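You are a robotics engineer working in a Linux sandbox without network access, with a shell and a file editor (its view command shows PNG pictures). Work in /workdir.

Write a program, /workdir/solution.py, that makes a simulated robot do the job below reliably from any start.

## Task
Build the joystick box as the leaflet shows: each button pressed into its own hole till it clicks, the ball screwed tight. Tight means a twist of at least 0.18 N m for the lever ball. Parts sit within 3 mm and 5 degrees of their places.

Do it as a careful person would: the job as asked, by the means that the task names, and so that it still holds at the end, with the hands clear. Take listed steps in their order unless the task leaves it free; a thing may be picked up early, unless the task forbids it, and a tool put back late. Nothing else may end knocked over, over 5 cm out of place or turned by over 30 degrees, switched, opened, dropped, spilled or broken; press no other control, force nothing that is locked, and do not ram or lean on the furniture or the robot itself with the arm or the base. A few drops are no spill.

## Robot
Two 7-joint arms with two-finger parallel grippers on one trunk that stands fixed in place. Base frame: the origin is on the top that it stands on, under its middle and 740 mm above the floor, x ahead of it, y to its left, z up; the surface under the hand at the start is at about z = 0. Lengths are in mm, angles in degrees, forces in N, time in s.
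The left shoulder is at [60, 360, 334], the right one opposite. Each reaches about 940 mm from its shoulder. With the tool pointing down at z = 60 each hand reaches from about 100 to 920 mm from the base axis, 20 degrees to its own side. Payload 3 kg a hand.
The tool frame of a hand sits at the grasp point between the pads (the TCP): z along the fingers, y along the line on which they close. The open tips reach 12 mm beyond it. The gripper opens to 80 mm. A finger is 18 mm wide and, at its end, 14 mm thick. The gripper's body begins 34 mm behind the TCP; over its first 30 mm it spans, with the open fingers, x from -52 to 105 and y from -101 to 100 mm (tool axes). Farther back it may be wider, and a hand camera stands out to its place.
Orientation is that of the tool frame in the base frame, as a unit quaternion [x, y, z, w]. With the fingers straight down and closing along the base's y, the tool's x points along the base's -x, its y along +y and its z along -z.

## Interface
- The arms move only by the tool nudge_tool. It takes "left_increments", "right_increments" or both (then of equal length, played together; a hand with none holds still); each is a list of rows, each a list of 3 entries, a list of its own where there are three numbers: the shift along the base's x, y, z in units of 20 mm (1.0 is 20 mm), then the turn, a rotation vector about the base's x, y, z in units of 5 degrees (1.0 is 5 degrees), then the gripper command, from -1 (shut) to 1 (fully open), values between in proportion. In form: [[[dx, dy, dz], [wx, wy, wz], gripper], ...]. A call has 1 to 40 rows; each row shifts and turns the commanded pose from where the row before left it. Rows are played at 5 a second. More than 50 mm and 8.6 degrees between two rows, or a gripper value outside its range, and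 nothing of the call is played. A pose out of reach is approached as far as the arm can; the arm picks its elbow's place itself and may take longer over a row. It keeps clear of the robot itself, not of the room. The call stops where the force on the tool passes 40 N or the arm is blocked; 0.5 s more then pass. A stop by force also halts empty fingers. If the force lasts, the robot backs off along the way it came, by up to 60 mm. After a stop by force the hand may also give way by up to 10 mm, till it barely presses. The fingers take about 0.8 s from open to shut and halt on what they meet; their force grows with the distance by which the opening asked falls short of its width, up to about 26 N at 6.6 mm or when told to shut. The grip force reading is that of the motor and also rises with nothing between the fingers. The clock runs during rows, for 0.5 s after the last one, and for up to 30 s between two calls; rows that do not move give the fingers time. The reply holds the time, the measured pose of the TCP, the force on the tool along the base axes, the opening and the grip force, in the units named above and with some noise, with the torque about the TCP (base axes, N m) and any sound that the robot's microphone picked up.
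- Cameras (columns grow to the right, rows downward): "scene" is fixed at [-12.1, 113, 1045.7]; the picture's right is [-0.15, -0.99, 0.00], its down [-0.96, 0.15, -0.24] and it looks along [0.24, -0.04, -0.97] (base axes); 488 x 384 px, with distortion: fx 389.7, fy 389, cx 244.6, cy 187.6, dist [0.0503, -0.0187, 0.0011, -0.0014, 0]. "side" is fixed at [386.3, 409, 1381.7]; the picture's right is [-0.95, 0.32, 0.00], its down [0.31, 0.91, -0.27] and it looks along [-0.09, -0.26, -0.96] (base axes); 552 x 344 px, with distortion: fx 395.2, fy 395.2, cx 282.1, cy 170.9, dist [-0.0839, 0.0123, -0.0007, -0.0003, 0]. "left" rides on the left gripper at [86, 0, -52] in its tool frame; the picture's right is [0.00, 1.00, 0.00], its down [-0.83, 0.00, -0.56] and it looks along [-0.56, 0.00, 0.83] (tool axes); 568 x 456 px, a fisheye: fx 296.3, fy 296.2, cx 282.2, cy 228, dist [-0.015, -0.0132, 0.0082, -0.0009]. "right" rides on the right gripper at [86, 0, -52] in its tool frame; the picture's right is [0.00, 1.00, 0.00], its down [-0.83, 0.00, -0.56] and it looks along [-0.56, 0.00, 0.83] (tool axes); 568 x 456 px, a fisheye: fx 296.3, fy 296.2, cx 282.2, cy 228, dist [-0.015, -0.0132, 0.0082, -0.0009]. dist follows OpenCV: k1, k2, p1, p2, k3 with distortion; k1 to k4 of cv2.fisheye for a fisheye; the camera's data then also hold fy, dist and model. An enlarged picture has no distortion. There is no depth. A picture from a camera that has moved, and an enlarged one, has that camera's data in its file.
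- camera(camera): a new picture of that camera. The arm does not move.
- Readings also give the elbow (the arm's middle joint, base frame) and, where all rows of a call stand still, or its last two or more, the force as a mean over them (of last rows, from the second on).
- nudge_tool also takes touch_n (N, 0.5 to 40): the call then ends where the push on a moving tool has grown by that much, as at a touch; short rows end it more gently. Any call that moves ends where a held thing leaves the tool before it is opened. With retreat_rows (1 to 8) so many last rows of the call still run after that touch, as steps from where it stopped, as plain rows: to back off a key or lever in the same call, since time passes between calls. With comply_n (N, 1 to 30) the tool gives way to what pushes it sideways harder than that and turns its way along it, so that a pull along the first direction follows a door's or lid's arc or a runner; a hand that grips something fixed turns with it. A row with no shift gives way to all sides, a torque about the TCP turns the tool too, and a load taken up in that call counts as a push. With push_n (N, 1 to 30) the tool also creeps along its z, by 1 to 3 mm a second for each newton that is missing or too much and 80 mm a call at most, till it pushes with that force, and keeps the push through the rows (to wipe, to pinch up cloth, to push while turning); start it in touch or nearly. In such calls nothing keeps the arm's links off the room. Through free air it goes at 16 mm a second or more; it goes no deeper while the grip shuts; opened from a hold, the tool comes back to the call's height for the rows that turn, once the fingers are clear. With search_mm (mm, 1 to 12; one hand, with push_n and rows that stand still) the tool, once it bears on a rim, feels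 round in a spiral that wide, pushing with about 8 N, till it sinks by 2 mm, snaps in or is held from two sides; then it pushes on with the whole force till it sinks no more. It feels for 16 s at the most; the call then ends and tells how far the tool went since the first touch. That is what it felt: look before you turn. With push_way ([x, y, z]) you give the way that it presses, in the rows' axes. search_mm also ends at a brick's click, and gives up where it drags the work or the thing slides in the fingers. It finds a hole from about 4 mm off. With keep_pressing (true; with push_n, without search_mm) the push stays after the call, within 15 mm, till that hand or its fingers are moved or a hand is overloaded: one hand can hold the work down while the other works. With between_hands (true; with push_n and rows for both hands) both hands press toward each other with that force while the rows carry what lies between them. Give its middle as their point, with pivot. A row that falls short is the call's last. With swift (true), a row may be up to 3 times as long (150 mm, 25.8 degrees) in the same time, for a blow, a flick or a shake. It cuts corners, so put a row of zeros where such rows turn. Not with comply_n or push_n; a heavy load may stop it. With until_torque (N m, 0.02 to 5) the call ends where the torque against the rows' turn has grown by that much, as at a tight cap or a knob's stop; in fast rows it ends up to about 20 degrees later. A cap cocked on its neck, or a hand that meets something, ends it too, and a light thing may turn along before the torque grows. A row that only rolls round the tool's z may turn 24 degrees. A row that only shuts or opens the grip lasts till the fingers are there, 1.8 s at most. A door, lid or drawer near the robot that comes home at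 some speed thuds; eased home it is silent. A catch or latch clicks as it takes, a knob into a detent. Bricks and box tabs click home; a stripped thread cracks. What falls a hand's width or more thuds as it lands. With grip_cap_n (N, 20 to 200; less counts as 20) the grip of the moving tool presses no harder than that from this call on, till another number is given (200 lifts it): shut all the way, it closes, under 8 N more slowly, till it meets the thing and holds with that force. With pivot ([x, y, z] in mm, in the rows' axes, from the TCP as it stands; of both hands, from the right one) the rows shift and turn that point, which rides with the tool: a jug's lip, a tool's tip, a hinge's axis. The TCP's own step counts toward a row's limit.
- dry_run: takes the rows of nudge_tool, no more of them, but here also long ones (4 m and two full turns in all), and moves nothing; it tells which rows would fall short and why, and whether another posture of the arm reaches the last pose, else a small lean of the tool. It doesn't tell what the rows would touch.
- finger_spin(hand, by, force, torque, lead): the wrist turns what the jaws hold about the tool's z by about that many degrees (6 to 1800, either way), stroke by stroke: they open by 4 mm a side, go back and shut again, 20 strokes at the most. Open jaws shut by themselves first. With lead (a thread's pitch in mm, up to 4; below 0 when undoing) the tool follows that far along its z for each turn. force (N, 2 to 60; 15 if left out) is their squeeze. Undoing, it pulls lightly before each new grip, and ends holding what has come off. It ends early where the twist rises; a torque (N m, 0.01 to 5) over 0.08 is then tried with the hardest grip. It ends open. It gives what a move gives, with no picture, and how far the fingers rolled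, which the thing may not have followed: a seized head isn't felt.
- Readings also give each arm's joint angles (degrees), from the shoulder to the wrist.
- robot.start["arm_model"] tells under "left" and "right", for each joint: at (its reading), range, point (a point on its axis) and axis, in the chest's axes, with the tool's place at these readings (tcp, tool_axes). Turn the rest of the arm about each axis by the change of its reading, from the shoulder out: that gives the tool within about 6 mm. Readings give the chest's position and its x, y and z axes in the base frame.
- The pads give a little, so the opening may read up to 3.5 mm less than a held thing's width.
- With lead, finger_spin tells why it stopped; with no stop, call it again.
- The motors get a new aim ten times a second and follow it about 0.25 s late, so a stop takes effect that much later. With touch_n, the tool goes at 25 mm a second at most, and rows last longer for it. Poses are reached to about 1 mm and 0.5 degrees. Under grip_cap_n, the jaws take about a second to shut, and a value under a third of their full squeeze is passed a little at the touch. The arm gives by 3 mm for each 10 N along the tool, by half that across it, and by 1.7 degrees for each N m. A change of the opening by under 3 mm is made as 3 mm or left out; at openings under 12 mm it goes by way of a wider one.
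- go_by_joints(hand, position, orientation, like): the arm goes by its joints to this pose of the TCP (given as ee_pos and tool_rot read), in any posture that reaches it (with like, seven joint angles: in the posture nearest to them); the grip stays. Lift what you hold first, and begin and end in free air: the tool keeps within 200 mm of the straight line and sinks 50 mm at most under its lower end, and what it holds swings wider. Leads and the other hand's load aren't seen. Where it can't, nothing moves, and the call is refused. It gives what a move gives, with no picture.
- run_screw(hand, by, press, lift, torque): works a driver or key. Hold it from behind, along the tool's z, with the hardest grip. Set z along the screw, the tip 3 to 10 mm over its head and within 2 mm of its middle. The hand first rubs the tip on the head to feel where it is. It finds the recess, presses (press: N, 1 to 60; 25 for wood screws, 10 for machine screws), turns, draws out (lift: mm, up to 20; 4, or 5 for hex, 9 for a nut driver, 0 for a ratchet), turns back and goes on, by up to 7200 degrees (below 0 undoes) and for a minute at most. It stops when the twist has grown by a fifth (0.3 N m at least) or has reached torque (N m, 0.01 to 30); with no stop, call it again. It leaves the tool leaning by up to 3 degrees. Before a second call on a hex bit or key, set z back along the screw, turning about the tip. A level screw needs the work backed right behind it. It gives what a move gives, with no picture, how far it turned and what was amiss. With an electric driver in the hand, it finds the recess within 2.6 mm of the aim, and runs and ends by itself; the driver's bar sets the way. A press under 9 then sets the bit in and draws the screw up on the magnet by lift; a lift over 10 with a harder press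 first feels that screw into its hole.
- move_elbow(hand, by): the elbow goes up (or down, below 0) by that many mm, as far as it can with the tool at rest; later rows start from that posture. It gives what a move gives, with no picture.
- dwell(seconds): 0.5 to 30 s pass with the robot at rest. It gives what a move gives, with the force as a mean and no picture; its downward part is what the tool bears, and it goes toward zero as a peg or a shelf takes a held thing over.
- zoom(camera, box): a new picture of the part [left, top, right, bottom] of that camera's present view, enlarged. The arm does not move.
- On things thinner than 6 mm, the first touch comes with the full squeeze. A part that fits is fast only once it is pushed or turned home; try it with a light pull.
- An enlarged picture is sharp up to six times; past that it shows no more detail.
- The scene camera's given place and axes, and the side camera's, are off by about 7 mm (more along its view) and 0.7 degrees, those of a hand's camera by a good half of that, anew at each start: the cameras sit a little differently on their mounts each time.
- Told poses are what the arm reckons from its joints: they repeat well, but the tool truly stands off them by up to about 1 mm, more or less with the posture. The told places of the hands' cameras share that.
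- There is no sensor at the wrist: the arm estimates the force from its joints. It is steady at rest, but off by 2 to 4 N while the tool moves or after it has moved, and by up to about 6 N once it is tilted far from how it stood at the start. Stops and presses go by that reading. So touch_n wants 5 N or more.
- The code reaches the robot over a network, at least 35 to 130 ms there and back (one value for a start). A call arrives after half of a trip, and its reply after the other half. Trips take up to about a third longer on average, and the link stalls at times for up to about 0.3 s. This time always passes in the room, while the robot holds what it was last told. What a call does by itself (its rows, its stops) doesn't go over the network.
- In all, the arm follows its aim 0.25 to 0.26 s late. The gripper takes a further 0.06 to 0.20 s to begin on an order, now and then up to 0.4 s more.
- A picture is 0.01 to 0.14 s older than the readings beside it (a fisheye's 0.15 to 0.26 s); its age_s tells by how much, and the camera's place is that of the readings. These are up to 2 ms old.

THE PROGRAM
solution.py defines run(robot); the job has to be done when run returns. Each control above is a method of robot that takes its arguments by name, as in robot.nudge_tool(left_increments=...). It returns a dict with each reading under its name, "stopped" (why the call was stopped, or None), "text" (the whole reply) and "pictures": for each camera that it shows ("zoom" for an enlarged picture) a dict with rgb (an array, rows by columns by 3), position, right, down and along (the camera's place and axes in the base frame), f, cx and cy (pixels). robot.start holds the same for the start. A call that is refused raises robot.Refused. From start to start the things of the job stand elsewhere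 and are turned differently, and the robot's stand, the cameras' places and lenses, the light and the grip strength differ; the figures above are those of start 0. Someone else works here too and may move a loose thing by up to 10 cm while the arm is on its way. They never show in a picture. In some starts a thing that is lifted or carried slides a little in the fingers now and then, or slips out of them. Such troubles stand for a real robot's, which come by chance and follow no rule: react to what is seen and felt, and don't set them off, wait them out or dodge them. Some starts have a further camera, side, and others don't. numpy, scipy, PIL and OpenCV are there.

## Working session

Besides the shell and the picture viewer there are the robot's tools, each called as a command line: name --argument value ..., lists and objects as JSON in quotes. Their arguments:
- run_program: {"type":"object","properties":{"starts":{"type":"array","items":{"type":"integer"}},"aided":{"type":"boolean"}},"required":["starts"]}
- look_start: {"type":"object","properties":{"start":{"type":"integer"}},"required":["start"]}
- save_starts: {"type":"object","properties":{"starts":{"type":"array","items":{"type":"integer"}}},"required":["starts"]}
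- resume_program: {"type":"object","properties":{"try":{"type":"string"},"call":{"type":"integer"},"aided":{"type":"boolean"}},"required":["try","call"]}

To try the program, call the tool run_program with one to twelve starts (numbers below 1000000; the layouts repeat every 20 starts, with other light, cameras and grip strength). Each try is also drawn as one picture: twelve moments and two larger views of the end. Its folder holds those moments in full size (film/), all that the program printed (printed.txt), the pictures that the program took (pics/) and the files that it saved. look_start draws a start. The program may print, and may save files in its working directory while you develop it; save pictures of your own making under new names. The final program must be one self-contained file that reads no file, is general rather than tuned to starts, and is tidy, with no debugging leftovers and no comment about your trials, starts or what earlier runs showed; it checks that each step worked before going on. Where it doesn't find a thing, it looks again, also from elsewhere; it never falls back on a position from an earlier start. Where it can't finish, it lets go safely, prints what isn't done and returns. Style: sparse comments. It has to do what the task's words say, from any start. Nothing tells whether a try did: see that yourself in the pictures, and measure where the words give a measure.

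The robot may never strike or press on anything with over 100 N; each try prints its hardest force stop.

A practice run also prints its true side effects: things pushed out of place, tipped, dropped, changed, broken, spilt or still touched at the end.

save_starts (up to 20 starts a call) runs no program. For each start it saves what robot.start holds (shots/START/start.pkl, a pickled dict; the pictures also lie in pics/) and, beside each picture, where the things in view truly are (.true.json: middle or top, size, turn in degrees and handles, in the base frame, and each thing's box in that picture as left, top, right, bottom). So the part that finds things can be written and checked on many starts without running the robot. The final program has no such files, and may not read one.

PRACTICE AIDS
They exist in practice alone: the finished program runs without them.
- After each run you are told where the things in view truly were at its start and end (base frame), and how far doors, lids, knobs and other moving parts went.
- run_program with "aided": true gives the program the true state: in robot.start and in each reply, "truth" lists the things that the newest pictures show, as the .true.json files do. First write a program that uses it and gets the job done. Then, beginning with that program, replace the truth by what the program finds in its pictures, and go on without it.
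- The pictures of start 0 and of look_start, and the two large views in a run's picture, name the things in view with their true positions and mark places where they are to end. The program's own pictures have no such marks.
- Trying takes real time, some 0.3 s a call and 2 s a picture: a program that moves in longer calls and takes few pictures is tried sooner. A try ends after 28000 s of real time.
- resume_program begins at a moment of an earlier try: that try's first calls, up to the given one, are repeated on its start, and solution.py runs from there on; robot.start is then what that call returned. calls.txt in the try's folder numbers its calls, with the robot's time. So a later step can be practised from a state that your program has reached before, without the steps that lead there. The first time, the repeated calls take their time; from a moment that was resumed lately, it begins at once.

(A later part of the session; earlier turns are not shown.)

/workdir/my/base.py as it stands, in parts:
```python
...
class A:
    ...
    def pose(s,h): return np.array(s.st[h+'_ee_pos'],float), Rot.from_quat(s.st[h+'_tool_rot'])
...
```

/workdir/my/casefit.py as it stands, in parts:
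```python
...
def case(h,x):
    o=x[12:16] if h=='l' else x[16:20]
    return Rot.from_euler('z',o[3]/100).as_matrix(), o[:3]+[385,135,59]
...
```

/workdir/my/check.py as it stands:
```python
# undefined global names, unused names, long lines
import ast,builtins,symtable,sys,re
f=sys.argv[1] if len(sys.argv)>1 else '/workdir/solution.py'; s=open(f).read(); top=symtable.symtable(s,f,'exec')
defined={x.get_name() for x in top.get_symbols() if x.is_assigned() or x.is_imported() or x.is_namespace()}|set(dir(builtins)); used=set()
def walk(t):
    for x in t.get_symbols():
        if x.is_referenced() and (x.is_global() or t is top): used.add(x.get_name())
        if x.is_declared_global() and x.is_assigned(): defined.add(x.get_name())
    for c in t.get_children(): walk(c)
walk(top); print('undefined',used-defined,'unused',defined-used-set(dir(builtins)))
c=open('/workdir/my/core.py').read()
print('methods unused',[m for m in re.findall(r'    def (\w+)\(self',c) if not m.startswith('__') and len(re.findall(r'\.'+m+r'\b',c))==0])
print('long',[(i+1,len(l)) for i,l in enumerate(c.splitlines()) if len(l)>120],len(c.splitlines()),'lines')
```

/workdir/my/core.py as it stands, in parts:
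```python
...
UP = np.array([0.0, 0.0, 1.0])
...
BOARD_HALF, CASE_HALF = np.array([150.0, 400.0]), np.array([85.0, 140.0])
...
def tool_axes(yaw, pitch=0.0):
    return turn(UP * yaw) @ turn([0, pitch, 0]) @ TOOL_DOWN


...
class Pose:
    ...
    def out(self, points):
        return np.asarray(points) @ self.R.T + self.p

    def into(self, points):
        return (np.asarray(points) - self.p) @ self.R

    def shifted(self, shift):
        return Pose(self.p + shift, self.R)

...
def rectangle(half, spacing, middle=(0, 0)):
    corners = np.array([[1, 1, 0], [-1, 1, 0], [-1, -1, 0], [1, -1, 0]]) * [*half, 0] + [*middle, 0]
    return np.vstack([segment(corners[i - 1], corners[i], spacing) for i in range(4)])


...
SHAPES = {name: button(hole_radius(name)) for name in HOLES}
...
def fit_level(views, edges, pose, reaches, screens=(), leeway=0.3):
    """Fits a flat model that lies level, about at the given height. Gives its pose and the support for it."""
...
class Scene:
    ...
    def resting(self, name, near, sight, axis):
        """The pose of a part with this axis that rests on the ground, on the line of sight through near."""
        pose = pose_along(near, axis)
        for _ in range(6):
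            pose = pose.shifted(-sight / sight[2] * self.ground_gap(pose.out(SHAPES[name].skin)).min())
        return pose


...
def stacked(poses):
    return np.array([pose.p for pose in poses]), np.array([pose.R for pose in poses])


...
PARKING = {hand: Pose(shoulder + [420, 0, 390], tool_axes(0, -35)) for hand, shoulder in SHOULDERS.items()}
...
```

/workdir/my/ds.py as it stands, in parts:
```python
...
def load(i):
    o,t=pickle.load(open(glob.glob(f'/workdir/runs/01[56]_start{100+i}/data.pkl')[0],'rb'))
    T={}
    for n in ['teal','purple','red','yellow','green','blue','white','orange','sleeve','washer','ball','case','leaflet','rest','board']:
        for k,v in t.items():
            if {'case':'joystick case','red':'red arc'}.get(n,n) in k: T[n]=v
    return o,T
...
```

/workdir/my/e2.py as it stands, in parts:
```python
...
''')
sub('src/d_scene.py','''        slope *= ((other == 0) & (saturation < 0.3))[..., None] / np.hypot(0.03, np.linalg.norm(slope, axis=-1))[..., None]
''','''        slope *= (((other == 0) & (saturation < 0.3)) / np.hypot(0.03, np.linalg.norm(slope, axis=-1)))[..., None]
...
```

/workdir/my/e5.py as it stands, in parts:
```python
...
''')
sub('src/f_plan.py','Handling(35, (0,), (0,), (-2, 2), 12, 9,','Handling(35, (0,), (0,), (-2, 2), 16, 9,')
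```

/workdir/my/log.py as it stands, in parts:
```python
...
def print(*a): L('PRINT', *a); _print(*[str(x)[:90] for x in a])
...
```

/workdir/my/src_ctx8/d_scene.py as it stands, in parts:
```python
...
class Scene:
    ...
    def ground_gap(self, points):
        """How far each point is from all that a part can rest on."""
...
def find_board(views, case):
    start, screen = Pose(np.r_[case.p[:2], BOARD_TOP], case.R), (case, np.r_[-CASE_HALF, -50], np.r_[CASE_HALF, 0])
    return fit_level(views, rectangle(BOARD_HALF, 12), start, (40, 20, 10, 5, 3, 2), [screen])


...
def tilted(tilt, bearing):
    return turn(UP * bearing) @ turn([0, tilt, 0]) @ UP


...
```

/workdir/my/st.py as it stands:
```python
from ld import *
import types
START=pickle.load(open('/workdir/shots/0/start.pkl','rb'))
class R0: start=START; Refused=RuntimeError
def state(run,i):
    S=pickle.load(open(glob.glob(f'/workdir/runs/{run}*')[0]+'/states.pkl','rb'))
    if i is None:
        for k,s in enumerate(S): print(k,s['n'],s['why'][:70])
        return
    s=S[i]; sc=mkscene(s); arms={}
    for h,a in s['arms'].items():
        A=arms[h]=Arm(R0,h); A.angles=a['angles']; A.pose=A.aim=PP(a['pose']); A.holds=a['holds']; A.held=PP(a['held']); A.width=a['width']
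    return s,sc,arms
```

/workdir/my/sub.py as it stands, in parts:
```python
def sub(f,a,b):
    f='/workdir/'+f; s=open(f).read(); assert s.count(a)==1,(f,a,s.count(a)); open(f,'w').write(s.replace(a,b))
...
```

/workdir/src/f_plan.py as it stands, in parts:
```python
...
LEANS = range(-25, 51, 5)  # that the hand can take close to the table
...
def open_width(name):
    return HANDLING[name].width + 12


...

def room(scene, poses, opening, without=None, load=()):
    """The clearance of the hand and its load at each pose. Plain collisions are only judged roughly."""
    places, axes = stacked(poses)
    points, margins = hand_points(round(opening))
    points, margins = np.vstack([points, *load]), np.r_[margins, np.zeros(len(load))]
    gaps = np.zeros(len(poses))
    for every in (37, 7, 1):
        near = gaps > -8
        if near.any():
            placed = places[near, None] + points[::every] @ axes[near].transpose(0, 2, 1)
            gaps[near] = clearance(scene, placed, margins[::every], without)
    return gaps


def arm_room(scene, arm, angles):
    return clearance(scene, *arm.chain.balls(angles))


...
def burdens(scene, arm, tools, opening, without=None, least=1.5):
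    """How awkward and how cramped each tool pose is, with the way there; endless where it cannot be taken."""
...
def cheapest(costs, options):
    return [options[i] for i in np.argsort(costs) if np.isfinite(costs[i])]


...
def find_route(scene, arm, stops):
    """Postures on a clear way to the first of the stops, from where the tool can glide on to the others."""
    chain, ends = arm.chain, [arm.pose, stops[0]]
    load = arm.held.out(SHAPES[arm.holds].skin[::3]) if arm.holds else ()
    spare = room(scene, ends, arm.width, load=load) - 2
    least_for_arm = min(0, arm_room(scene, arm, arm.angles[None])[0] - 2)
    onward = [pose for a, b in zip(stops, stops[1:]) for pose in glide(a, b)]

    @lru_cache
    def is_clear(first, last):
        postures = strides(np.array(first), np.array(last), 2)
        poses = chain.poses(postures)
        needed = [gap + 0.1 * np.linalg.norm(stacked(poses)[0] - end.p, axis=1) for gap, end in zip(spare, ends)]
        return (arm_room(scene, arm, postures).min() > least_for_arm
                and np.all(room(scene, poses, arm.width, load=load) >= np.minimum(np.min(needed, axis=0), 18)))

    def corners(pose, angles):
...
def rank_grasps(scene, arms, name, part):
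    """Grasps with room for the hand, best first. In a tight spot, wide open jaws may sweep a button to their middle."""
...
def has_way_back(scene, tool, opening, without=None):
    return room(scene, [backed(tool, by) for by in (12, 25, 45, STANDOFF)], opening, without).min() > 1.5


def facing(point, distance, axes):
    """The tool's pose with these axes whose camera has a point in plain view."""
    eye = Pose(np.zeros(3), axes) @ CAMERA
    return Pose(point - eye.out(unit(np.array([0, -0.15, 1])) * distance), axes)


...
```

View /tmp/g.png

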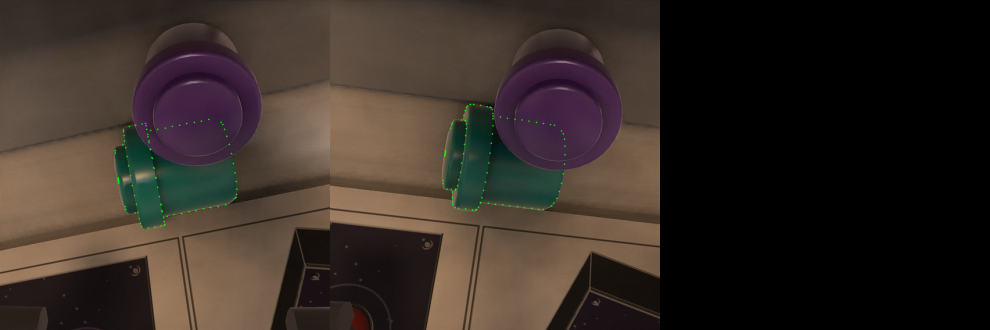

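```bash
cd /workdir/my && cat > e6.py <<'E'
from sub import *
sub('src/f_plan.py','''def room(scene, poses, opening, without=None, load=()):
    """The clearance of the hand and its load at each pose. Plain collisions are only judged roughly."""''',
'''def room(scene, poses, opening, without=None, load=(), exact_above=-8):
    """The clearance of the hand and its load at each pose. Plain collisions are only judged roughly."""''')
sub('src/f_plan.py','''    gaps = np.zeros(len(poses))
    for every in (37, 7, 1):
        near = gaps > -8
''','''    gaps = np.zeros(len(poses))
    for every in (37, 7, 1):
        near = gaps > min(exact_above, -8)
''')
sub('src/f_plan.py','''    spare = room(scene, ends, arm.width, load=load) - 2
''','''    spare = room(scene, ends, arm.width, load=load, exact_above=-np.inf) - 2
''')
sub('src/f_plan.py','''        return (arm_room(scene, arm, postures).min() > least_for_arm
                and np.all(room(scene, poses, arm.width, load=load) >= np.minimum(np.min(needed, axis=0), 18)))
''','''        needed = np.minimum(np.min(needed, axis=0), 18)
        return (arm_room(scene, arm, postures).min() > least_for_arm
                and np.all(room(scene, poses, arm.width, load=load, exact_above=needed.min()) >= needed))
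''')
sub('src/d_scene.py','''    return fit_level(views, rectangle(BOARD_HALF, 12), start, (40, 20, 10, 5, 3, 2), [screen])
''','''    return fit_level(views, rectangle(BOARD_HALF, 12), start, (40, 20, 10, 5, 3, 2), [screen], leeway=0.001)
''')
sub('src/f_plan.py','''def facing(point, distance, axes):''','''def way_into_open(scene, arms, name, part, direction):
    """How far a part has to slide in a direction till it is easy to grip, or None if it cannot get there."""
    def gap(point):
        return min(scene.gap(point[None], name)[0], scene.ground_gap(point[None])[0])

    for distance in range(10, 221, 10):
        place = part.p + direction * distance
        if gap(place) < gap(part.p) - 3:
            return None
        if distance % 40 == 20:
            tools = [Pose(place + UP * 6, tool_axes(*at)) for at in product(range(0, 360, 15), (-20, 0, 25, 45))]
            if any(np.isfinite(burdens(scene, arm, tools, open_width(name), name, least=6)).any() for arm in arms):
                return distance + 20
    return None


def shoves(scene, arms, name):
    """Ways to push a part into the open, best first, as the arm and the first and last pose of its shut hand."""
    part, size = scene.loose[name], SHAPES[name].half_size.min()
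    costs, options = [], []
    for direction in (scene.board.R @ tilted(90, bearing) for bearing in range(0, 360, 30)):
        distance = way_into_open(scene, arms, name, part, direction)
        for aside, up in product((0, 7, -7, 12, -12), (-0.5, 0.2)) if distance else ():
            tip = part.p + np.cross(UP, direction) * aside + UP * up * size - direction * 44
            firsts = [Pose(tip - axes[:, 2] * 12 + UP * 9 * abs(axes[2, 0]), axes)
                      for axes in (tool_axes(*at) for at in product(range(0, 360, 15), LEANS))]
            for gone in range(0, distance + 21, 20):
                gaps = room(scene, [first.shifted(direction * gone) for first in firsts], 0, name)
                firsts = [first for first, gap in zip(firsts, gaps) if gap > 0]
            lasts = [first.shifted(direction * (distance + 20)) for first in firsts]
            for arm in arms if firsts else ():
                burden = np.maximum(*(burdens(scene, arm, tools, 0, name, least=0) for tools in (firsts, lasts)))
                costs += list(burden + distance / 30 + abs(aside) / 2 + 3 * up)
                options += [(arm, first, last) for first, last in zip(firsts, lasts)]
    return cheapest(costs, options)


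def facing(point, distance, axes):''')
sub('src/f_plan.py','''    return np.array([pose.p for pose in poses]), np.array([pose.R for pose in poses])''','''XX''') if 0 else None
E
python3 e6.py && cd .. && python3 my/build.py log && python3 my/check.py; cd my; cat > d5.py <<'E'
from st import *
import time
for run,n in (('036_start646','teal'),('036_start652','purple'),('036_start643','green'),('036_start646','ball'),('036_start643','washer')):
    S=pickle.load(open(f'/workdir/runs/{run}/states.pkl','rb'))
    ks=[k for k,s in enumerate(S) if n+' part cannot' in s['why']]
    s,sc,arms=state(run,ks[0]); sc.board.p[2]=9; part=sc.loose[n]; A=list(arms.values()); t0=time.time()
    print(n,part.p,len(rank_grasps(sc,A,n,part)),f'{time.time()-t0:.0f}s',[(b,way_into_open(sc,A,n,part,sc.board.R@tilted(90,b))) for b in range(0,360,30)]); t0=time.time()
    sh=shoves(sc,A,n); print(len(sh),f'{time.time()-t0:.0f}s')
    for a,f,l in sh[:3]: print('   ',a.hand,f.p,l.p,'cam',f.R[:,0],has_way_back(sc,f,0))
S=pickle.load(open('/workdir/runs/036_start659/states.pkl','rb'))
i=[k for k,s in enumerate(S) if 'blocked' in s['why']][0]
s,sc,arms=state('036_start659',i); print(find_route(sc,arms['left'],[PARKING['left']]))
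E
python3 d5.py
```

```text
undefined set() unused {'shoves', 'button', 'collections'}
methods unused []
long [] 1810 lines
teal [544.59 -67.79  13.12] 0 4s [(0, None), (30, None), (60, None), (90, None), (120, None), (150, None), (180, None), (210, None), (240, None), (270, 200), (300, None), (330, None)]
2 1s
    right [533.73 -23.77  28.64] [ 533.27 -243.77   28.64] cam [-1.    0.    0.09] True
    left [533.73 -23.77  28.64] [ 533.27 -243.77   28.64] cam [-1.    0.    0.09] True
purple [541.62  85.89  16.24] 0 3s [(0, None), (30, None), (60, None), (90, 200), (120, None), (150, None), (180, None), (210, None), (240, None), (270, None), (300, None), (330, None)]
0 1s
green [ 84.94 -18.93  15.  ] 0 6s [(0, 80), (30, 80), (60, 120), (90, 120), (120, 160), (150, None), (180, None), (210, None), (240, 160), (270, 80), (300, 80), (330, 80)]
0 8s
ball [645.13 196.93  19.82] 0 1s [(0, None), (30, None), (60, None), (90, 120), (120, 80), (150, 80), (180, 120), (210, None), (240, None), (270, None), (300, None), (330, None)]
0 1s
washer [360.89 275.81  10.  ] 91 1s [(0, None), (30, 240), (60, None), (90, 240), (120, None), (150, None), (180, None), (210, 200), (240, None), (270, None), (300, None), (330, None)]
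14 9s
    left [324.   258.88  24.18] [549.77 387.83  24.18] cam [-0.23 -0.88  0.42] True
    left [324.   258.88  24.88] [549.77 387.83  24.88] cam [-0.23 -0.88  0.42] True
    left [323.75 257.95  23.85] [549.52 386.9   23.85] cam [-0.24 -0.91  0.34] True
[[  9.3   37.8   -2.   121.9  -28.    96.2  -10.9 ]
 [  0.06 -33.95   0.   105.32  -0.02  73.64   0.03]]
```

```bash
cd /workdir/my && cat > d6.py <<'E'
from st import *
import copy
S=pickle.load(open('scenes.pkl','rb'))
s,_,arms=state('036_start646',2); A=list(arms.values()); rng=np.random.default_rng(0)
for i in range(0,20,1):
    sc=copy.deepcopy(S[i]); sc.board.p[2]=9; out=[]
    for n in rng.choice(['teal','red','sleeve','ball'],2,replace=False):
        y=sc.case.p[1]+rng.uniform(-140,140); ax=UP if n=='ball' else tilted(90 if n=='sleeve' else 83,rng.choice([90,-90]))
        P=[sc.resting(n,np.array([x,y,30.]),-UP,ax) for x in np.arange(sc.board.p[0]+150,sc.board.p[0]+185,1.5)]
        z=np.array([p.p[2] for p in P]); part=P[np.where(z<z.min()+.3)[0][-1]]; sc.loose={n:part}
        r=rank_grasps(sc,A,n,part); 
        if r:
            h=r[0].tool.into(part.p); t=f'{r[0].cost:.0f} off{h[0]:.0f} back{h[2]:.0f}'
        else: t='NONE'
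        out.append(f'{n} x{part.p[0]-sc.board.p[0]-150:.0f} z{part.p[2]:.0f}: {t} shoves {len(shoves(sc,A,n))}')
    print(i,f'gap {sc.leaflet.p[0]-sc.board.p[0]-150:.0f}',' | '.join(out),flush=True)
E
timeout 570 python3 d6.py
```

```text
0 gap 26 sleeve x21 z7: NONE shoves 0 | ball x15 z17: 37 off-7 back14 shoves 18
1 gap 20 teal x13 z16: 40 off-12 back14 shoves 2 | ball x13 z20: 37 off-7 back14 shoves 6
2 gap 26 red x15 z16: 37 off-7 back14 shoves 7 | sleeve x22 z7: NONE shoves 0
3 gap 28 ball x16 z16: 37 off-7 back14 shoves 9 | sleeve x22 z7: NONE shoves 0
4 gap 18 sleeve x10 z7: NONE shoves 0 | teal x8 z19: 40 off-7 back14 shoves 8
5 gap 23 ball x13 z19: 36 off-7 back14 shoves 14 | teal x15 z13: NONE shoves 2
6 gap 29 red x20 z16: 33 off-7 back5 shoves 14 | sleeve x26 z7: NONE shoves 0
7 gap 17 red x11 z21: 33 off-12 back9 shoves 14 | ball x9 z21: 31 off-7 back9 shoves 9
8 gap 26 teal x18 z13: NONE shoves 8 | ball x15 z16: 36 off-7 back14 shoves 18
9 gap 25 red x14 z17: 38 off-7 back14 shoves 14 | teal x16 z13: NONE shoves 3
10 gap 18 sleeve x14 z7: NONE shoves 0 | ball x9 z22: 31 off-7 back9 shoves 36
11 gap 27 teal x18 z13: NONE shoves 8 | ball x16 z17: 36 off-7 back14 shoves 9
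12 gap 29 ball x16 z16: 37 off-7 back14 shoves 18 | red x20 z16: 38 off-7 back14 shoves 14
13 gap 24 sleeve x17 z7: NONE shoves 0 | red x14 z17: 38 off-7 back14 shoves 12
14 gap 14 ball x8 z24: 31 off-7 back9 shoves 42 | teal x9 z19: 40 off-12 back14 shoves 8
15 gap 23 teal x14 z13: NONE shoves 8 | sleeve x18 z7: NONE shoves 0
16 gap 22 ball x14 z19: 31 off-7 back9 shoves 14 | sleeve x18 z7: NONE shoves 0
17 gap 28 ball x16 z16: 37 off-7 back14 shoves 18 | sleeve x24 z7: NONE shoves 0
18 gap 27 teal x19 z13: 33 off-7 back5 shoves 0 | red x16 z16: 37 off-7 back14 shoves 9
19 gap 23 red x14 z17: 38 off-7 back14 shoves 12 | ball x15 z16: 37 off-7 back14 shoves 12
```

```bash
cd /workdir && ls && wc -l src/*.py && cat src/a_head.py src/f_plan.py
```

```text
my
pics
runs
shots
solution.py
src
start0
   93 src/a_head.py
  149 src/b_shapes.py
  186 src/c_view.py
  340 src/d_scene.py
  224 src/e_arm.py
  337 src/f_plan.py
  481 src/g_job.py
 1810 total
"""Assembles the joystick box: eight buttons, then sleeve, dust washer and lever ball."""
from contextlib import suppress
from dataclasses import dataclass
from functools import lru_cache
from itertools import product

import cv2
import numpy as np
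from scipy.ndimage import gaussian_filter1d
from scipy.optimize import least_squares
from scipy.spatial.transform import Rotation

UP = np.array([0.0, 0.0, 1.0])
TOOL_DOWN = np.diag([-1.0, 1.0, -1.0])

# The kit, in mm. Places on the case are from the middle of its top.
BOARD_TOP, CASE_TOP = 9.0, 59.0
BOARD_HALF, CASE_HALF = np.array([150.0, 400.0]), np.array([85.0, 140.0])
SHAFT, SHAFT_HEIGHT = np.array([-12.0, 88.0, 0.0]), 41.0
HOLES = {"teal": (58, 44), "purple": (58, 4),
         "red": (4, -4), "yellow": (16, -46), "green": (12, -88),
         "blue": (-40, -4), "white": (-28, -46), "orange": (-32, -88)}
SMALL_BUTTONS = ("teal", "purple")
STEPS = [*HOLES, "sleeve", "washer", "ball"]


class Trouble(Exception):
    """A step did not go as planned."""


class Blocked(Trouble):
    """An arm cannot get where it should."""


def unit(v):
    return v / (np.linalg.norm(v, axis=-1, keepdims=True) + 1e-12)


def turn(vector):
    return Rotation.from_rotvec(vector, degrees=True).as_matrix()


def turn_between(first, second):
    return Rotation.from_matrix(second @ first.T).as_rotvec(degrees=True)


def angle(a, b):
    return np.degrees(np.arccos(np.clip(unit(a) @ unit(b), -1, 1)))


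def swing(a, b):
    """Rotation vector of the shortest turn from direction a to direction b."""
    return unit(np.cross(a, b)) * angle(a, b)


def wrap(degrees):
    return (degrees + 180) % 360 - 180


def heading(v):
    return np.degrees(np.arctan2(v[1], v[0]))


def tool_axes(yaw, pitch=0.0):
    return turn(UP * yaw) @ turn([0, pitch, 0]) @ TOOL_DOWN


@dataclass
class Pose:
    p: np.ndarray
    R: np.ndarray

    def __matmul__(self, other):
        return Pose(self.out(other.p), self.R @ other.R)

    def inverse(self):
        return Pose(-self.p @ self.R, self.R.T)

    def out(self, points):
        return np.asarray(points) @ self.R.T + self.p

    def into(self, points):
        return (np.asarray(points) - self.p) @ self.R

    def shifted(self, shift):
        return Pose(self.p + shift, self.R)

    def nudged(self, change):
        return Pose(self.p + change[:3], turn(change[3:]) @ self.R)

    @property
    def axis(self):
        return self.R[:, 2]


STANDOFF, HOVER = 65.0, 22.0
REGRASP = 8
ROLLS = (0, 30, -30, 60, -60)
LEANS = range(-25, 51, 5)  # that the hand can take close to the table
UPS_IN_HAND = np.array([UP @ tool_axes(0, lean) for lean in LEANS])


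@dataclass
class Handling:
    """How a kind of part is gripped and fitted."""
    width: float
    grips: tuple  # places along the part's axis
    backs: tuple  # how far behind that place the TCP may stay
    fitting_leans: tuple  # of the tool against the part's axis
    standing_tilt: float  # it comes to stand if it is let go with no more than this
    entry: float  # heights over the seat: where it meets the case or the lever,
    inside: float  # where it is surely guided,
    releases: tuple  # and where it may be let go


HANDLING = {name: Handling(2 * SHAPES[name].radius, (8,), (5,), (-20, 35), 20, 20, 16.5, (13,)) for name in HOLES}
HANDLING["sleeve"] = Handling(14, (11, 0), (0, 7, 13), (-20, 80), 7, 41, 25, (1, 12, 22))
HANDLING["washer"] = Handling(38, (0,), (7.5, 11.5), (-15, 30), 60, 32, 26, (5, 8, 12))
HANDLING["ball"] = Handling(35, (0,), (0,), (-2, 2), 16, 9, 6.5, (0,))


@dataclass
class Grasp:
    cost: float
    arm: Arm
    tool: Pose
    opening: float


def open_width(name):
    return HANDLING[name].width + 12


def box_points(low, high, spacing):
    """Points on the edges of a box and on the face that looks along z."""
    axes = [np.linspace(a, b, int(np.ceil((b - a) / spacing)) + 1) for a, b in zip(low, high)]
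    points = np.stack(np.meshgrid(*axes), -1).reshape(-1, 3)
    faces = (np.isclose(points, low) | np.isclose(points, high)).sum(1)
    return points[(faces > 1) | np.isclose(points[:, 2], high[2])]


@lru_cache
def hand_points(opening):
    """Points on the hand and in the wrist behind it, and the margin that each wants."""
    boxes = [(box, 7, 0) for box in hand_boxes(opening)[:2]] + [(box, 12, 1) for box in hand_boxes(opening)[2:6]]
    boxes += [(box, 15, 3) for box in hand_boxes(opening)[6:] + CAMERA_BOXES]
    parts = [(box_points(*box, spacing), margin) for box, spacing, margin in boxes]
    wrist = ((135, 50), (175, 55), (215, 68), (260, 68), (290, 50))
    parts += [(-behind * UP[None], radius) for behind, radius in wrist]
    return (np.vstack([points for points, _ in parts]),
            np.concatenate([np.full(len(points), margin) for points, margin in parts]))


def clearance(scene, points, margins, without=None):
    """The floor is known well, so its gap counts fourfold."""
    return np.minimum(scene.gap(points, without) - margins, 4 * (scene.floor_gap(points) - margins)).min(1)


def room(scene, poses, opening, without=None, load=(), exact_above=-8):
    """The clearance of the hand and its load at each pose. Plain collisions are only judged roughly."""
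    places, axes = stacked(poses)
    points, margins = hand_points(round(opening))
    points, margins = np.vstack([points, *load]), np.r_[margins, np.zeros(len(load))]
    gaps = np.zeros(len(poses))
    for every in (37, 7, 1):
        near = gaps > min(exact_above, -8)
        if near.any():
            placed = places[near, None] + points[::every] @ axes[near].transpose(0, 2, 1)
            gaps[near] = clearance(scene, placed, margins[::every], without)
    return gaps


def arm_room(scene, arm, angles):
    return clearance(scene, *arm.chain.balls(angles))


def strains(scene, arm, angles):
    """How awkward each posture is; endless where it cannot be taken."""
    margins, gaps = arm.chain.margins(angles), arm_room(scene, arm, np.nan_to_num(angles))
    cost = (1.5 * ((angles[:, 6] + 45) / 100) ** 2 + np.abs(angles[:, 2]) / 60 + np.maximum(0, 20 - gaps) / 10
            + np.maximum(0, 12 - margins).sum(1) / 3 + np.maximum(0, 104 - angles[:, 3]) / 25)
    return np.where((margins.min(1) > 3) & (gaps > 0), cost, np.inf)


def backed(tool, by):
    return tool.shifted(-by * tool.axis)


def burdens(scene, arm, tools, opening, without=None, least=1.5):
    """How awkward and how cramped each tool pose is, with the way there; endless where it cannot be taken."""
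    gaps = room(scene, tools, opening, without)
    costs = np.array([angle(tool.axis, -UP) for tool in tools]) / 30 + 0.7 * np.maximum(0, 10 - gaps)
    costs[gaps <= least] = np.inf
    ways = [pose for tool, gap in zip(tools, gaps) if gap > least for pose in (tool, backed(tool, STANDOFF))]
    if ways:
        rolled = np.array([strains(scene, arm, arm.chain.postures(ways, roll)) for roll in ROLLS])
        costs[gaps > least] += rolled.reshape(len(ROLLS), -1, 2).max(2).min(0)
    return costs


def cheapest(costs, options):
    return [options[i] for i in np.argsort(costs) if np.isfinite(costs[i])]


def turning(arm, tools):
    return np.array([np.linalg.norm(turn_between(arm.aim.R, tool.R)) for tool in tools])


def ways_out(scene, hand, pose):
    """Poses ever farther out in the open from a pose."""
    def in_the_open(height, reach):
        place = np.r_[np.clip(pose.p[0], 260, scene.leaflet.p[0] - 60), pose.p[1], 0]
        shoulder = SHOULDERS[hand] * [1, 1, 0]
        place = shoulder + unit(place - shoulder) * max(reach, np.linalg.norm(place - shoulder))
        return place + UP * max(height, pose.p[2])

    return [Pose(np.r_[pose.p[:2], max(150, pose.p[2])], pose.R), Pose(in_the_open(160, 340), pose.R),
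            Pose(in_the_open(260, 400), pose.R), Pose(in_the_open(280, 430), turn(swing(pose.axis, -UP)) @ pose.R)]


def find_route(scene, arm, stops):
    """Postures on a clear way to the first of the stops, from where the tool can glide on to the others."""
    chain, ends = arm.chain, [arm.pose, stops[0]]
    load = arm.held.out(SHAPES[arm.holds].skin[::3]) if arm.holds else ()
    spare = room(scene, ends, arm.width, load=load, exact_above=-np.inf) - 2
    least_for_arm = min(0, arm_room(scene, arm, arm.angles[None])[0] - 2)
    onward = [pose for a, b in zip(stops, stops[1:]) for pose in glide(a, b)]

    @lru_cache
    def is_clear(first, last):
        postures = strides(np.array(first), np.array(last), 2)
        poses = chain.poses(postures)
        needed = [gap + 0.1 * np.linalg.norm(stacked(poses)[0] - end.p, axis=1) for gap, end in zip(spare, ends)]
        needed = np.minimum(np.min(needed, axis=0), 18)
        return (arm_room(scene, arm, postures).min() > least_for_arm
                and np.all(room(scene, poses, arm.width, load=load, exact_above=needed.min()) >= needed))

    def corners(pose, angles):
        postures = np.vstack([chain.postures(ways_out(scene, arm.hand, pose), roll) for roll in (angles[2], 0)])
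        usable = postures[chain.margins(postures).min(1) > 3]
        return [tuple(angles), *dict.fromkeys(map(tuple, usable.round()))]

    outs = corners(arm.pose, arm.angles)
    arrivals = np.vstack([chain.postures(stops[:1], roll) for roll in ROLLS])
    for arrival in cheapest(strains(scene, arm, arrivals), arrivals):
        after = chain.track(arrival, onward)
        if chain.margins(after).min() < 1.5 or arm_room(scene, arm, after).min() < 0:
            continue
        ins = corners(stops[0], arrival)
        for i, j in sorted(product(range(len(outs)), range(len(ins))), key=sum):
            route = [outs[0]] * (i > 0) + [outs[i], ins[j]] + [ins[0]] * (j > 0)
            if all(map(is_clear, route, route[1:])):
                return np.array(route)
    return None


def lean_in_hand(axis):
    """The pitch that the tool needs to have a part upright whose axis it holds like this."""
    return np.copysign(angle(axis, -UP), axis[0])


def suits_fitting(name, axis):
    least, most = HANDLING[name].fitting_leans
    return least - 1 <= lean_in_hand(axis) <= most + 1 and abs(axis[1]) < 0.1


def settled(name, axis):
    """The axis with which a part comes to rest when it is let go."""
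    tilt = angle(axis, UP)
    if tilt <= HANDLING[name].standing_tilt or name == "washer":
        return UP
    if name in HOLES:
        return -UP if tilt > 113 else tilted(83, heading(axis))
    return axis if name == "ball" else tilted(90, heading(axis))


def grasp_cost(name, axis):
    """A part is fitted as it is gripped, or stood up first, or turned over in more than one go."""
    if suits_fitting(name, axis):
        return abs(lean_in_hand(axis)) / 12
    tilt = np.degrees(np.arccos(min(1, (UPS_IN_HAND @ axis).max())))
    rest = angle(settled(name, tilted(tilt, 0)), UP)
    return REGRASP + (3 + rest / 15 if rest > 1 else tilt / 6)


def grasps(name, part):
    """The ways to grip a part, as cost and tool pose: across its axis, or just anyhow to move it."""
    how, yaws = HANDLING[name], np.arange(0, 360, 7.5)
    for axis in (part.axis, -part.axis) if name == "sleeve" else (part.axis,):
        across = unit(np.cross(UP, axis + [1e-4, 0, 0]))
        frame = np.c_[np.cross(across, axis), across, axis]
        for lean in range(-160, 161, 5):
            cost = grasp_cost(name, UP @ tool_axes(0, lean))
            for axes in frame @ turn(np.outer(yaws, UP)) @ tool_axes(0, lean):
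                if axes[2, 2] < -0.55 and abs(axes[2, 1]) < 0.36:
                    for (i, grip), (j, back) in product(enumerate(how.grips), enumerate(how.backs)):
                        yield cost + 6 * abs(axes[2, 1]) + i + j, Pose(part.p + axis * grip - axes[:, 2] * back, axes)
    for yaw, lean in product(yaws, LEANS):
        axes = tool_axes(yaw, lean)
        cost = max(2 * REGRASP, grasp_cost(name, part.axis @ axes))
        if name == "washer":
            lowest_corner = axes @ [-9 * np.sign(lean), 0, 12]
            yield cost + abs(lean) / 3, Pose(part.p - lowest_corner * [0.8, 0.8, 1] - UP / 2, axes)
            continue
        by_the_ends = name != "ball" and abs(part.axis @ axes[:, 1]) > 0.95
        for off, back in product((0, 7, -7, 12) if by_the_ends else (0, 7, -7), (5, 9, 14)):
            yield cost + abs(off) / 2 + back ** 2 / 16, Pose(part.p + axes @ [off, 0, -back], axes)


def reaches_seat(scene, arm, name):
    tools = [Pose(scene.seat(name) + UP * 25, tool_axes(yaw)) for yaw in range(0, 360, 15)]
    return np.isfinite(burdens(scene, arm, tools, 30, least=-50)).any()


def rank_grasps(scene, arms, name, part):
    """Grasps with room for the hand, best first. In a tight spot, wide open jaws may sweep a button to their middle."""
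    options, ranked = sorted(grasps(name, part), key=lambda grasp: grasp[0]), []
    handicaps = [0.7 * i + REGRASP * (not reaches_seat(scene, arm, name)) for i, arm in enumerate(arms)]
    for aside, first in product((0, 15, -15) if name in HOLES else (0,), range(0, len(options), 250)):
        costs = np.array([cost + abs(aside) / 3 for cost, _ in options[first:first + 250]])
        if sum(grasp.cost < costs[0] + 4 for grasp in ranked) > 40:
            continue
        tools = [tool.shifted(aside * tool.R[:, 1]) for _, tool in options[first:first + 250]]
        opening = open_width(name) + 2 * abs(aside)
        for arm, handicap in zip(arms, handicaps):
            totals = costs + burdens(scene, arm, tools, opening, name) + handicap
            ranked += [Grasp(total, arm, tool, opening) for total, tool in zip(totals, tools) if np.isfinite(total)]
    return sorted(ranked, key=lambda grasp: grasp.cost)


def has_way_back(scene, tool, opening, without=None):
    return room(scene, [backed(tool, by) for by in (12, 25, 45, STANDOFF)], opening, without).min() > 1.5


def way_into_open(scene, arms, name, part, direction):
    """How far a part has to slide in a direction till it is easy to grip, or None if it cannot get there."""
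    def gap(point):
        return min(scene.gap(point[None], name)[0], scene.ground_gap(point[None])[0])

    for distance in range(10, 221, 10):
        place = part.p + direction * distance
        if gap(place) < gap(part.p) - 3:
            return None
        if distance % 40 == 20:
            tools = [Pose(place + UP * 6, tool_axes(*at)) for at in product(range(0, 360, 15), (-20, 0, 25, 45))]
            if any(np.isfinite(burdens(scene, arm, tools, open_width(name), name, least=6)).any() for arm in arms):
                return distance + 20
    return None


def shoves(scene, arms, name):
    """Ways to push a part into the open, best first, as the arm and the first and last pose of its shut hand."""
    part, size = scene.loose[name], SHAPES[name].half_size.min()
    costs, options = [], []
    for direction in (scene.board.R @ tilted(90, bearing) for bearing in range(0, 360, 30)):
        distance = way_into_open(scene, arms, name, part, direction)
        for aside, up in product((0, 7, -7, 12, -12), (-0.5, 0.2)) if distance else ():
            tip = part.p + np.cross(UP, direction) * aside + UP * up * size - direction * 44
            firsts = [Pose(tip - axes[:, 2] * 12 + UP * 9 * abs(axes[2, 0]), axes)
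                      for axes in (tool_axes(*at) for at in product(range(0, 360, 15), LEANS))]
            for gone in range(0, distance + 21, 20):
                gaps = room(scene, [first.shifted(direction * gone) for first in firsts], 0, name)
                firsts = [first for first, gap in zip(firsts, gaps) if gap > 0]
            lasts = [first.shifted(direction * (distance + 20)) for first in firsts]
            for arm in arms if firsts else ():
                burden = np.maximum(*(burdens(scene, arm, tools, 0, name, least=0) for tools in (firsts, lasts)))
                costs += list(burden + distance / 30 + abs(aside) / 2 + 3 * up)
                options += [(arm, first, last) for first, last in zip(firsts, lasts)]
    return cheapest(costs, options)


def facing(point, distance, axes):
    """The tool's pose with these axes whose camera has a point in plain view."""
    eye = Pose(np.zeros(3), axes) @ CAMERA
    return Pose(point - eye.out(unit(np.array([0, -0.15, 1])) * distance), axes)


def holding_at(held, place, axes):
    """The tool's pose with these axes that has the middle of a held part at a place."""
    return Pose(place - axes @ held.p, axes)


def uprighted(held, axes):
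    """The tool's axes nearest to these that have a held part upright."""
    return turn(swing(axes @ held.axis, UP)) @ axes


def free_places(scene, hands):
    """Flat places with room all round and far from the table's edges, the handiest for these hands first."""
    on_board = np.array([[x, y, 0] for x in range(-150, 260, 25) for y in range(-500, 501, 25)])
    grid = scene.board.out(on_board)
    grid[:, 2] = scene.floor(grid)
    gaps = scene.gap(grid + UP * 15)
    reaches = np.array([np.linalg.norm((grid - SHOULDERS[hand])[:, :2], axis=1) for hand in hands])
    cost = np.abs(reaches - 450).max(0) + 3 * np.maximum(0, 120 - gaps)
    cost += 1.2 * np.maximum(0, np.abs(on_board[:, :2]) - [140, 300]).sum(1)
    places = []
    for i in np.argsort(cost):
        if gaps[i] > 35 and scene.is_flat(grid[i], 36) and all(np.linalg.norm(grid[i] - at) > 60 for at in places):
            places.append(grid[i])
    return places[:8]


def placings(scene, arm, arms):
    """Tool poses that put the held part on a free place: as upright as can be, and handy for the next grasp."""
    name, held, opening = arm.holds, arm.held, open_width(arm.holds)
    places = free_places(scene, [arm.hand] if reaches_seat(scene, arm, name) else SHOULDERS)

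    def drawback(lean):
        axis = tool_axes(0, lean) @ held.axis
        return angle(settled(name, axis), UP) + angle(settled(name, axis), axis) / 2 + abs(lean) / 10

    for lean in sorted(LEANS, key=drawback):
        tool = holding_at(held, np.zeros(3), tool_axes(0, lean))
        tips = tool.out(hand_points(round(opening))[0][:80])
        rise = max(-(tool @ held).out(SHAPES[name].skin)[:, 2].min(), 1.5 - tips[:, 2].min())
        stands = settled(name, tool.R @ held.axis)[2] > 0.999
        yaws = range(0, 360, 15 if stands else 30)
        tools = [holding_at(held, place + UP * rise, tool_axes(yaw, lean)) for place in places for yaw in yaws]
        costs = burdens(scene, arm, tools, opening, least=4) + turning(arm, tools) / 150
        tools = cheapest(costs + np.arange(len(tools)) // len(yaws) * 0.6, tools)
        tools = [tool for tool in tools[:40] if has_way_back(scene, tool, opening)]
        if not stands:
            regrasps = [rank_grasps(scene, arms, name, laid(scene, name, tool @ held)) for tool in tools[:16]]
            tools = cheapest([ranked[0].cost + i / 8 if ranked else np.inf for i, ranked in enumerate(regrasps)], tools)
        yield from tools[:8]


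def laid(scene, name, pose):
    return scene.resting(name, pose.p, -UP, settled(name, pose.axis))
```

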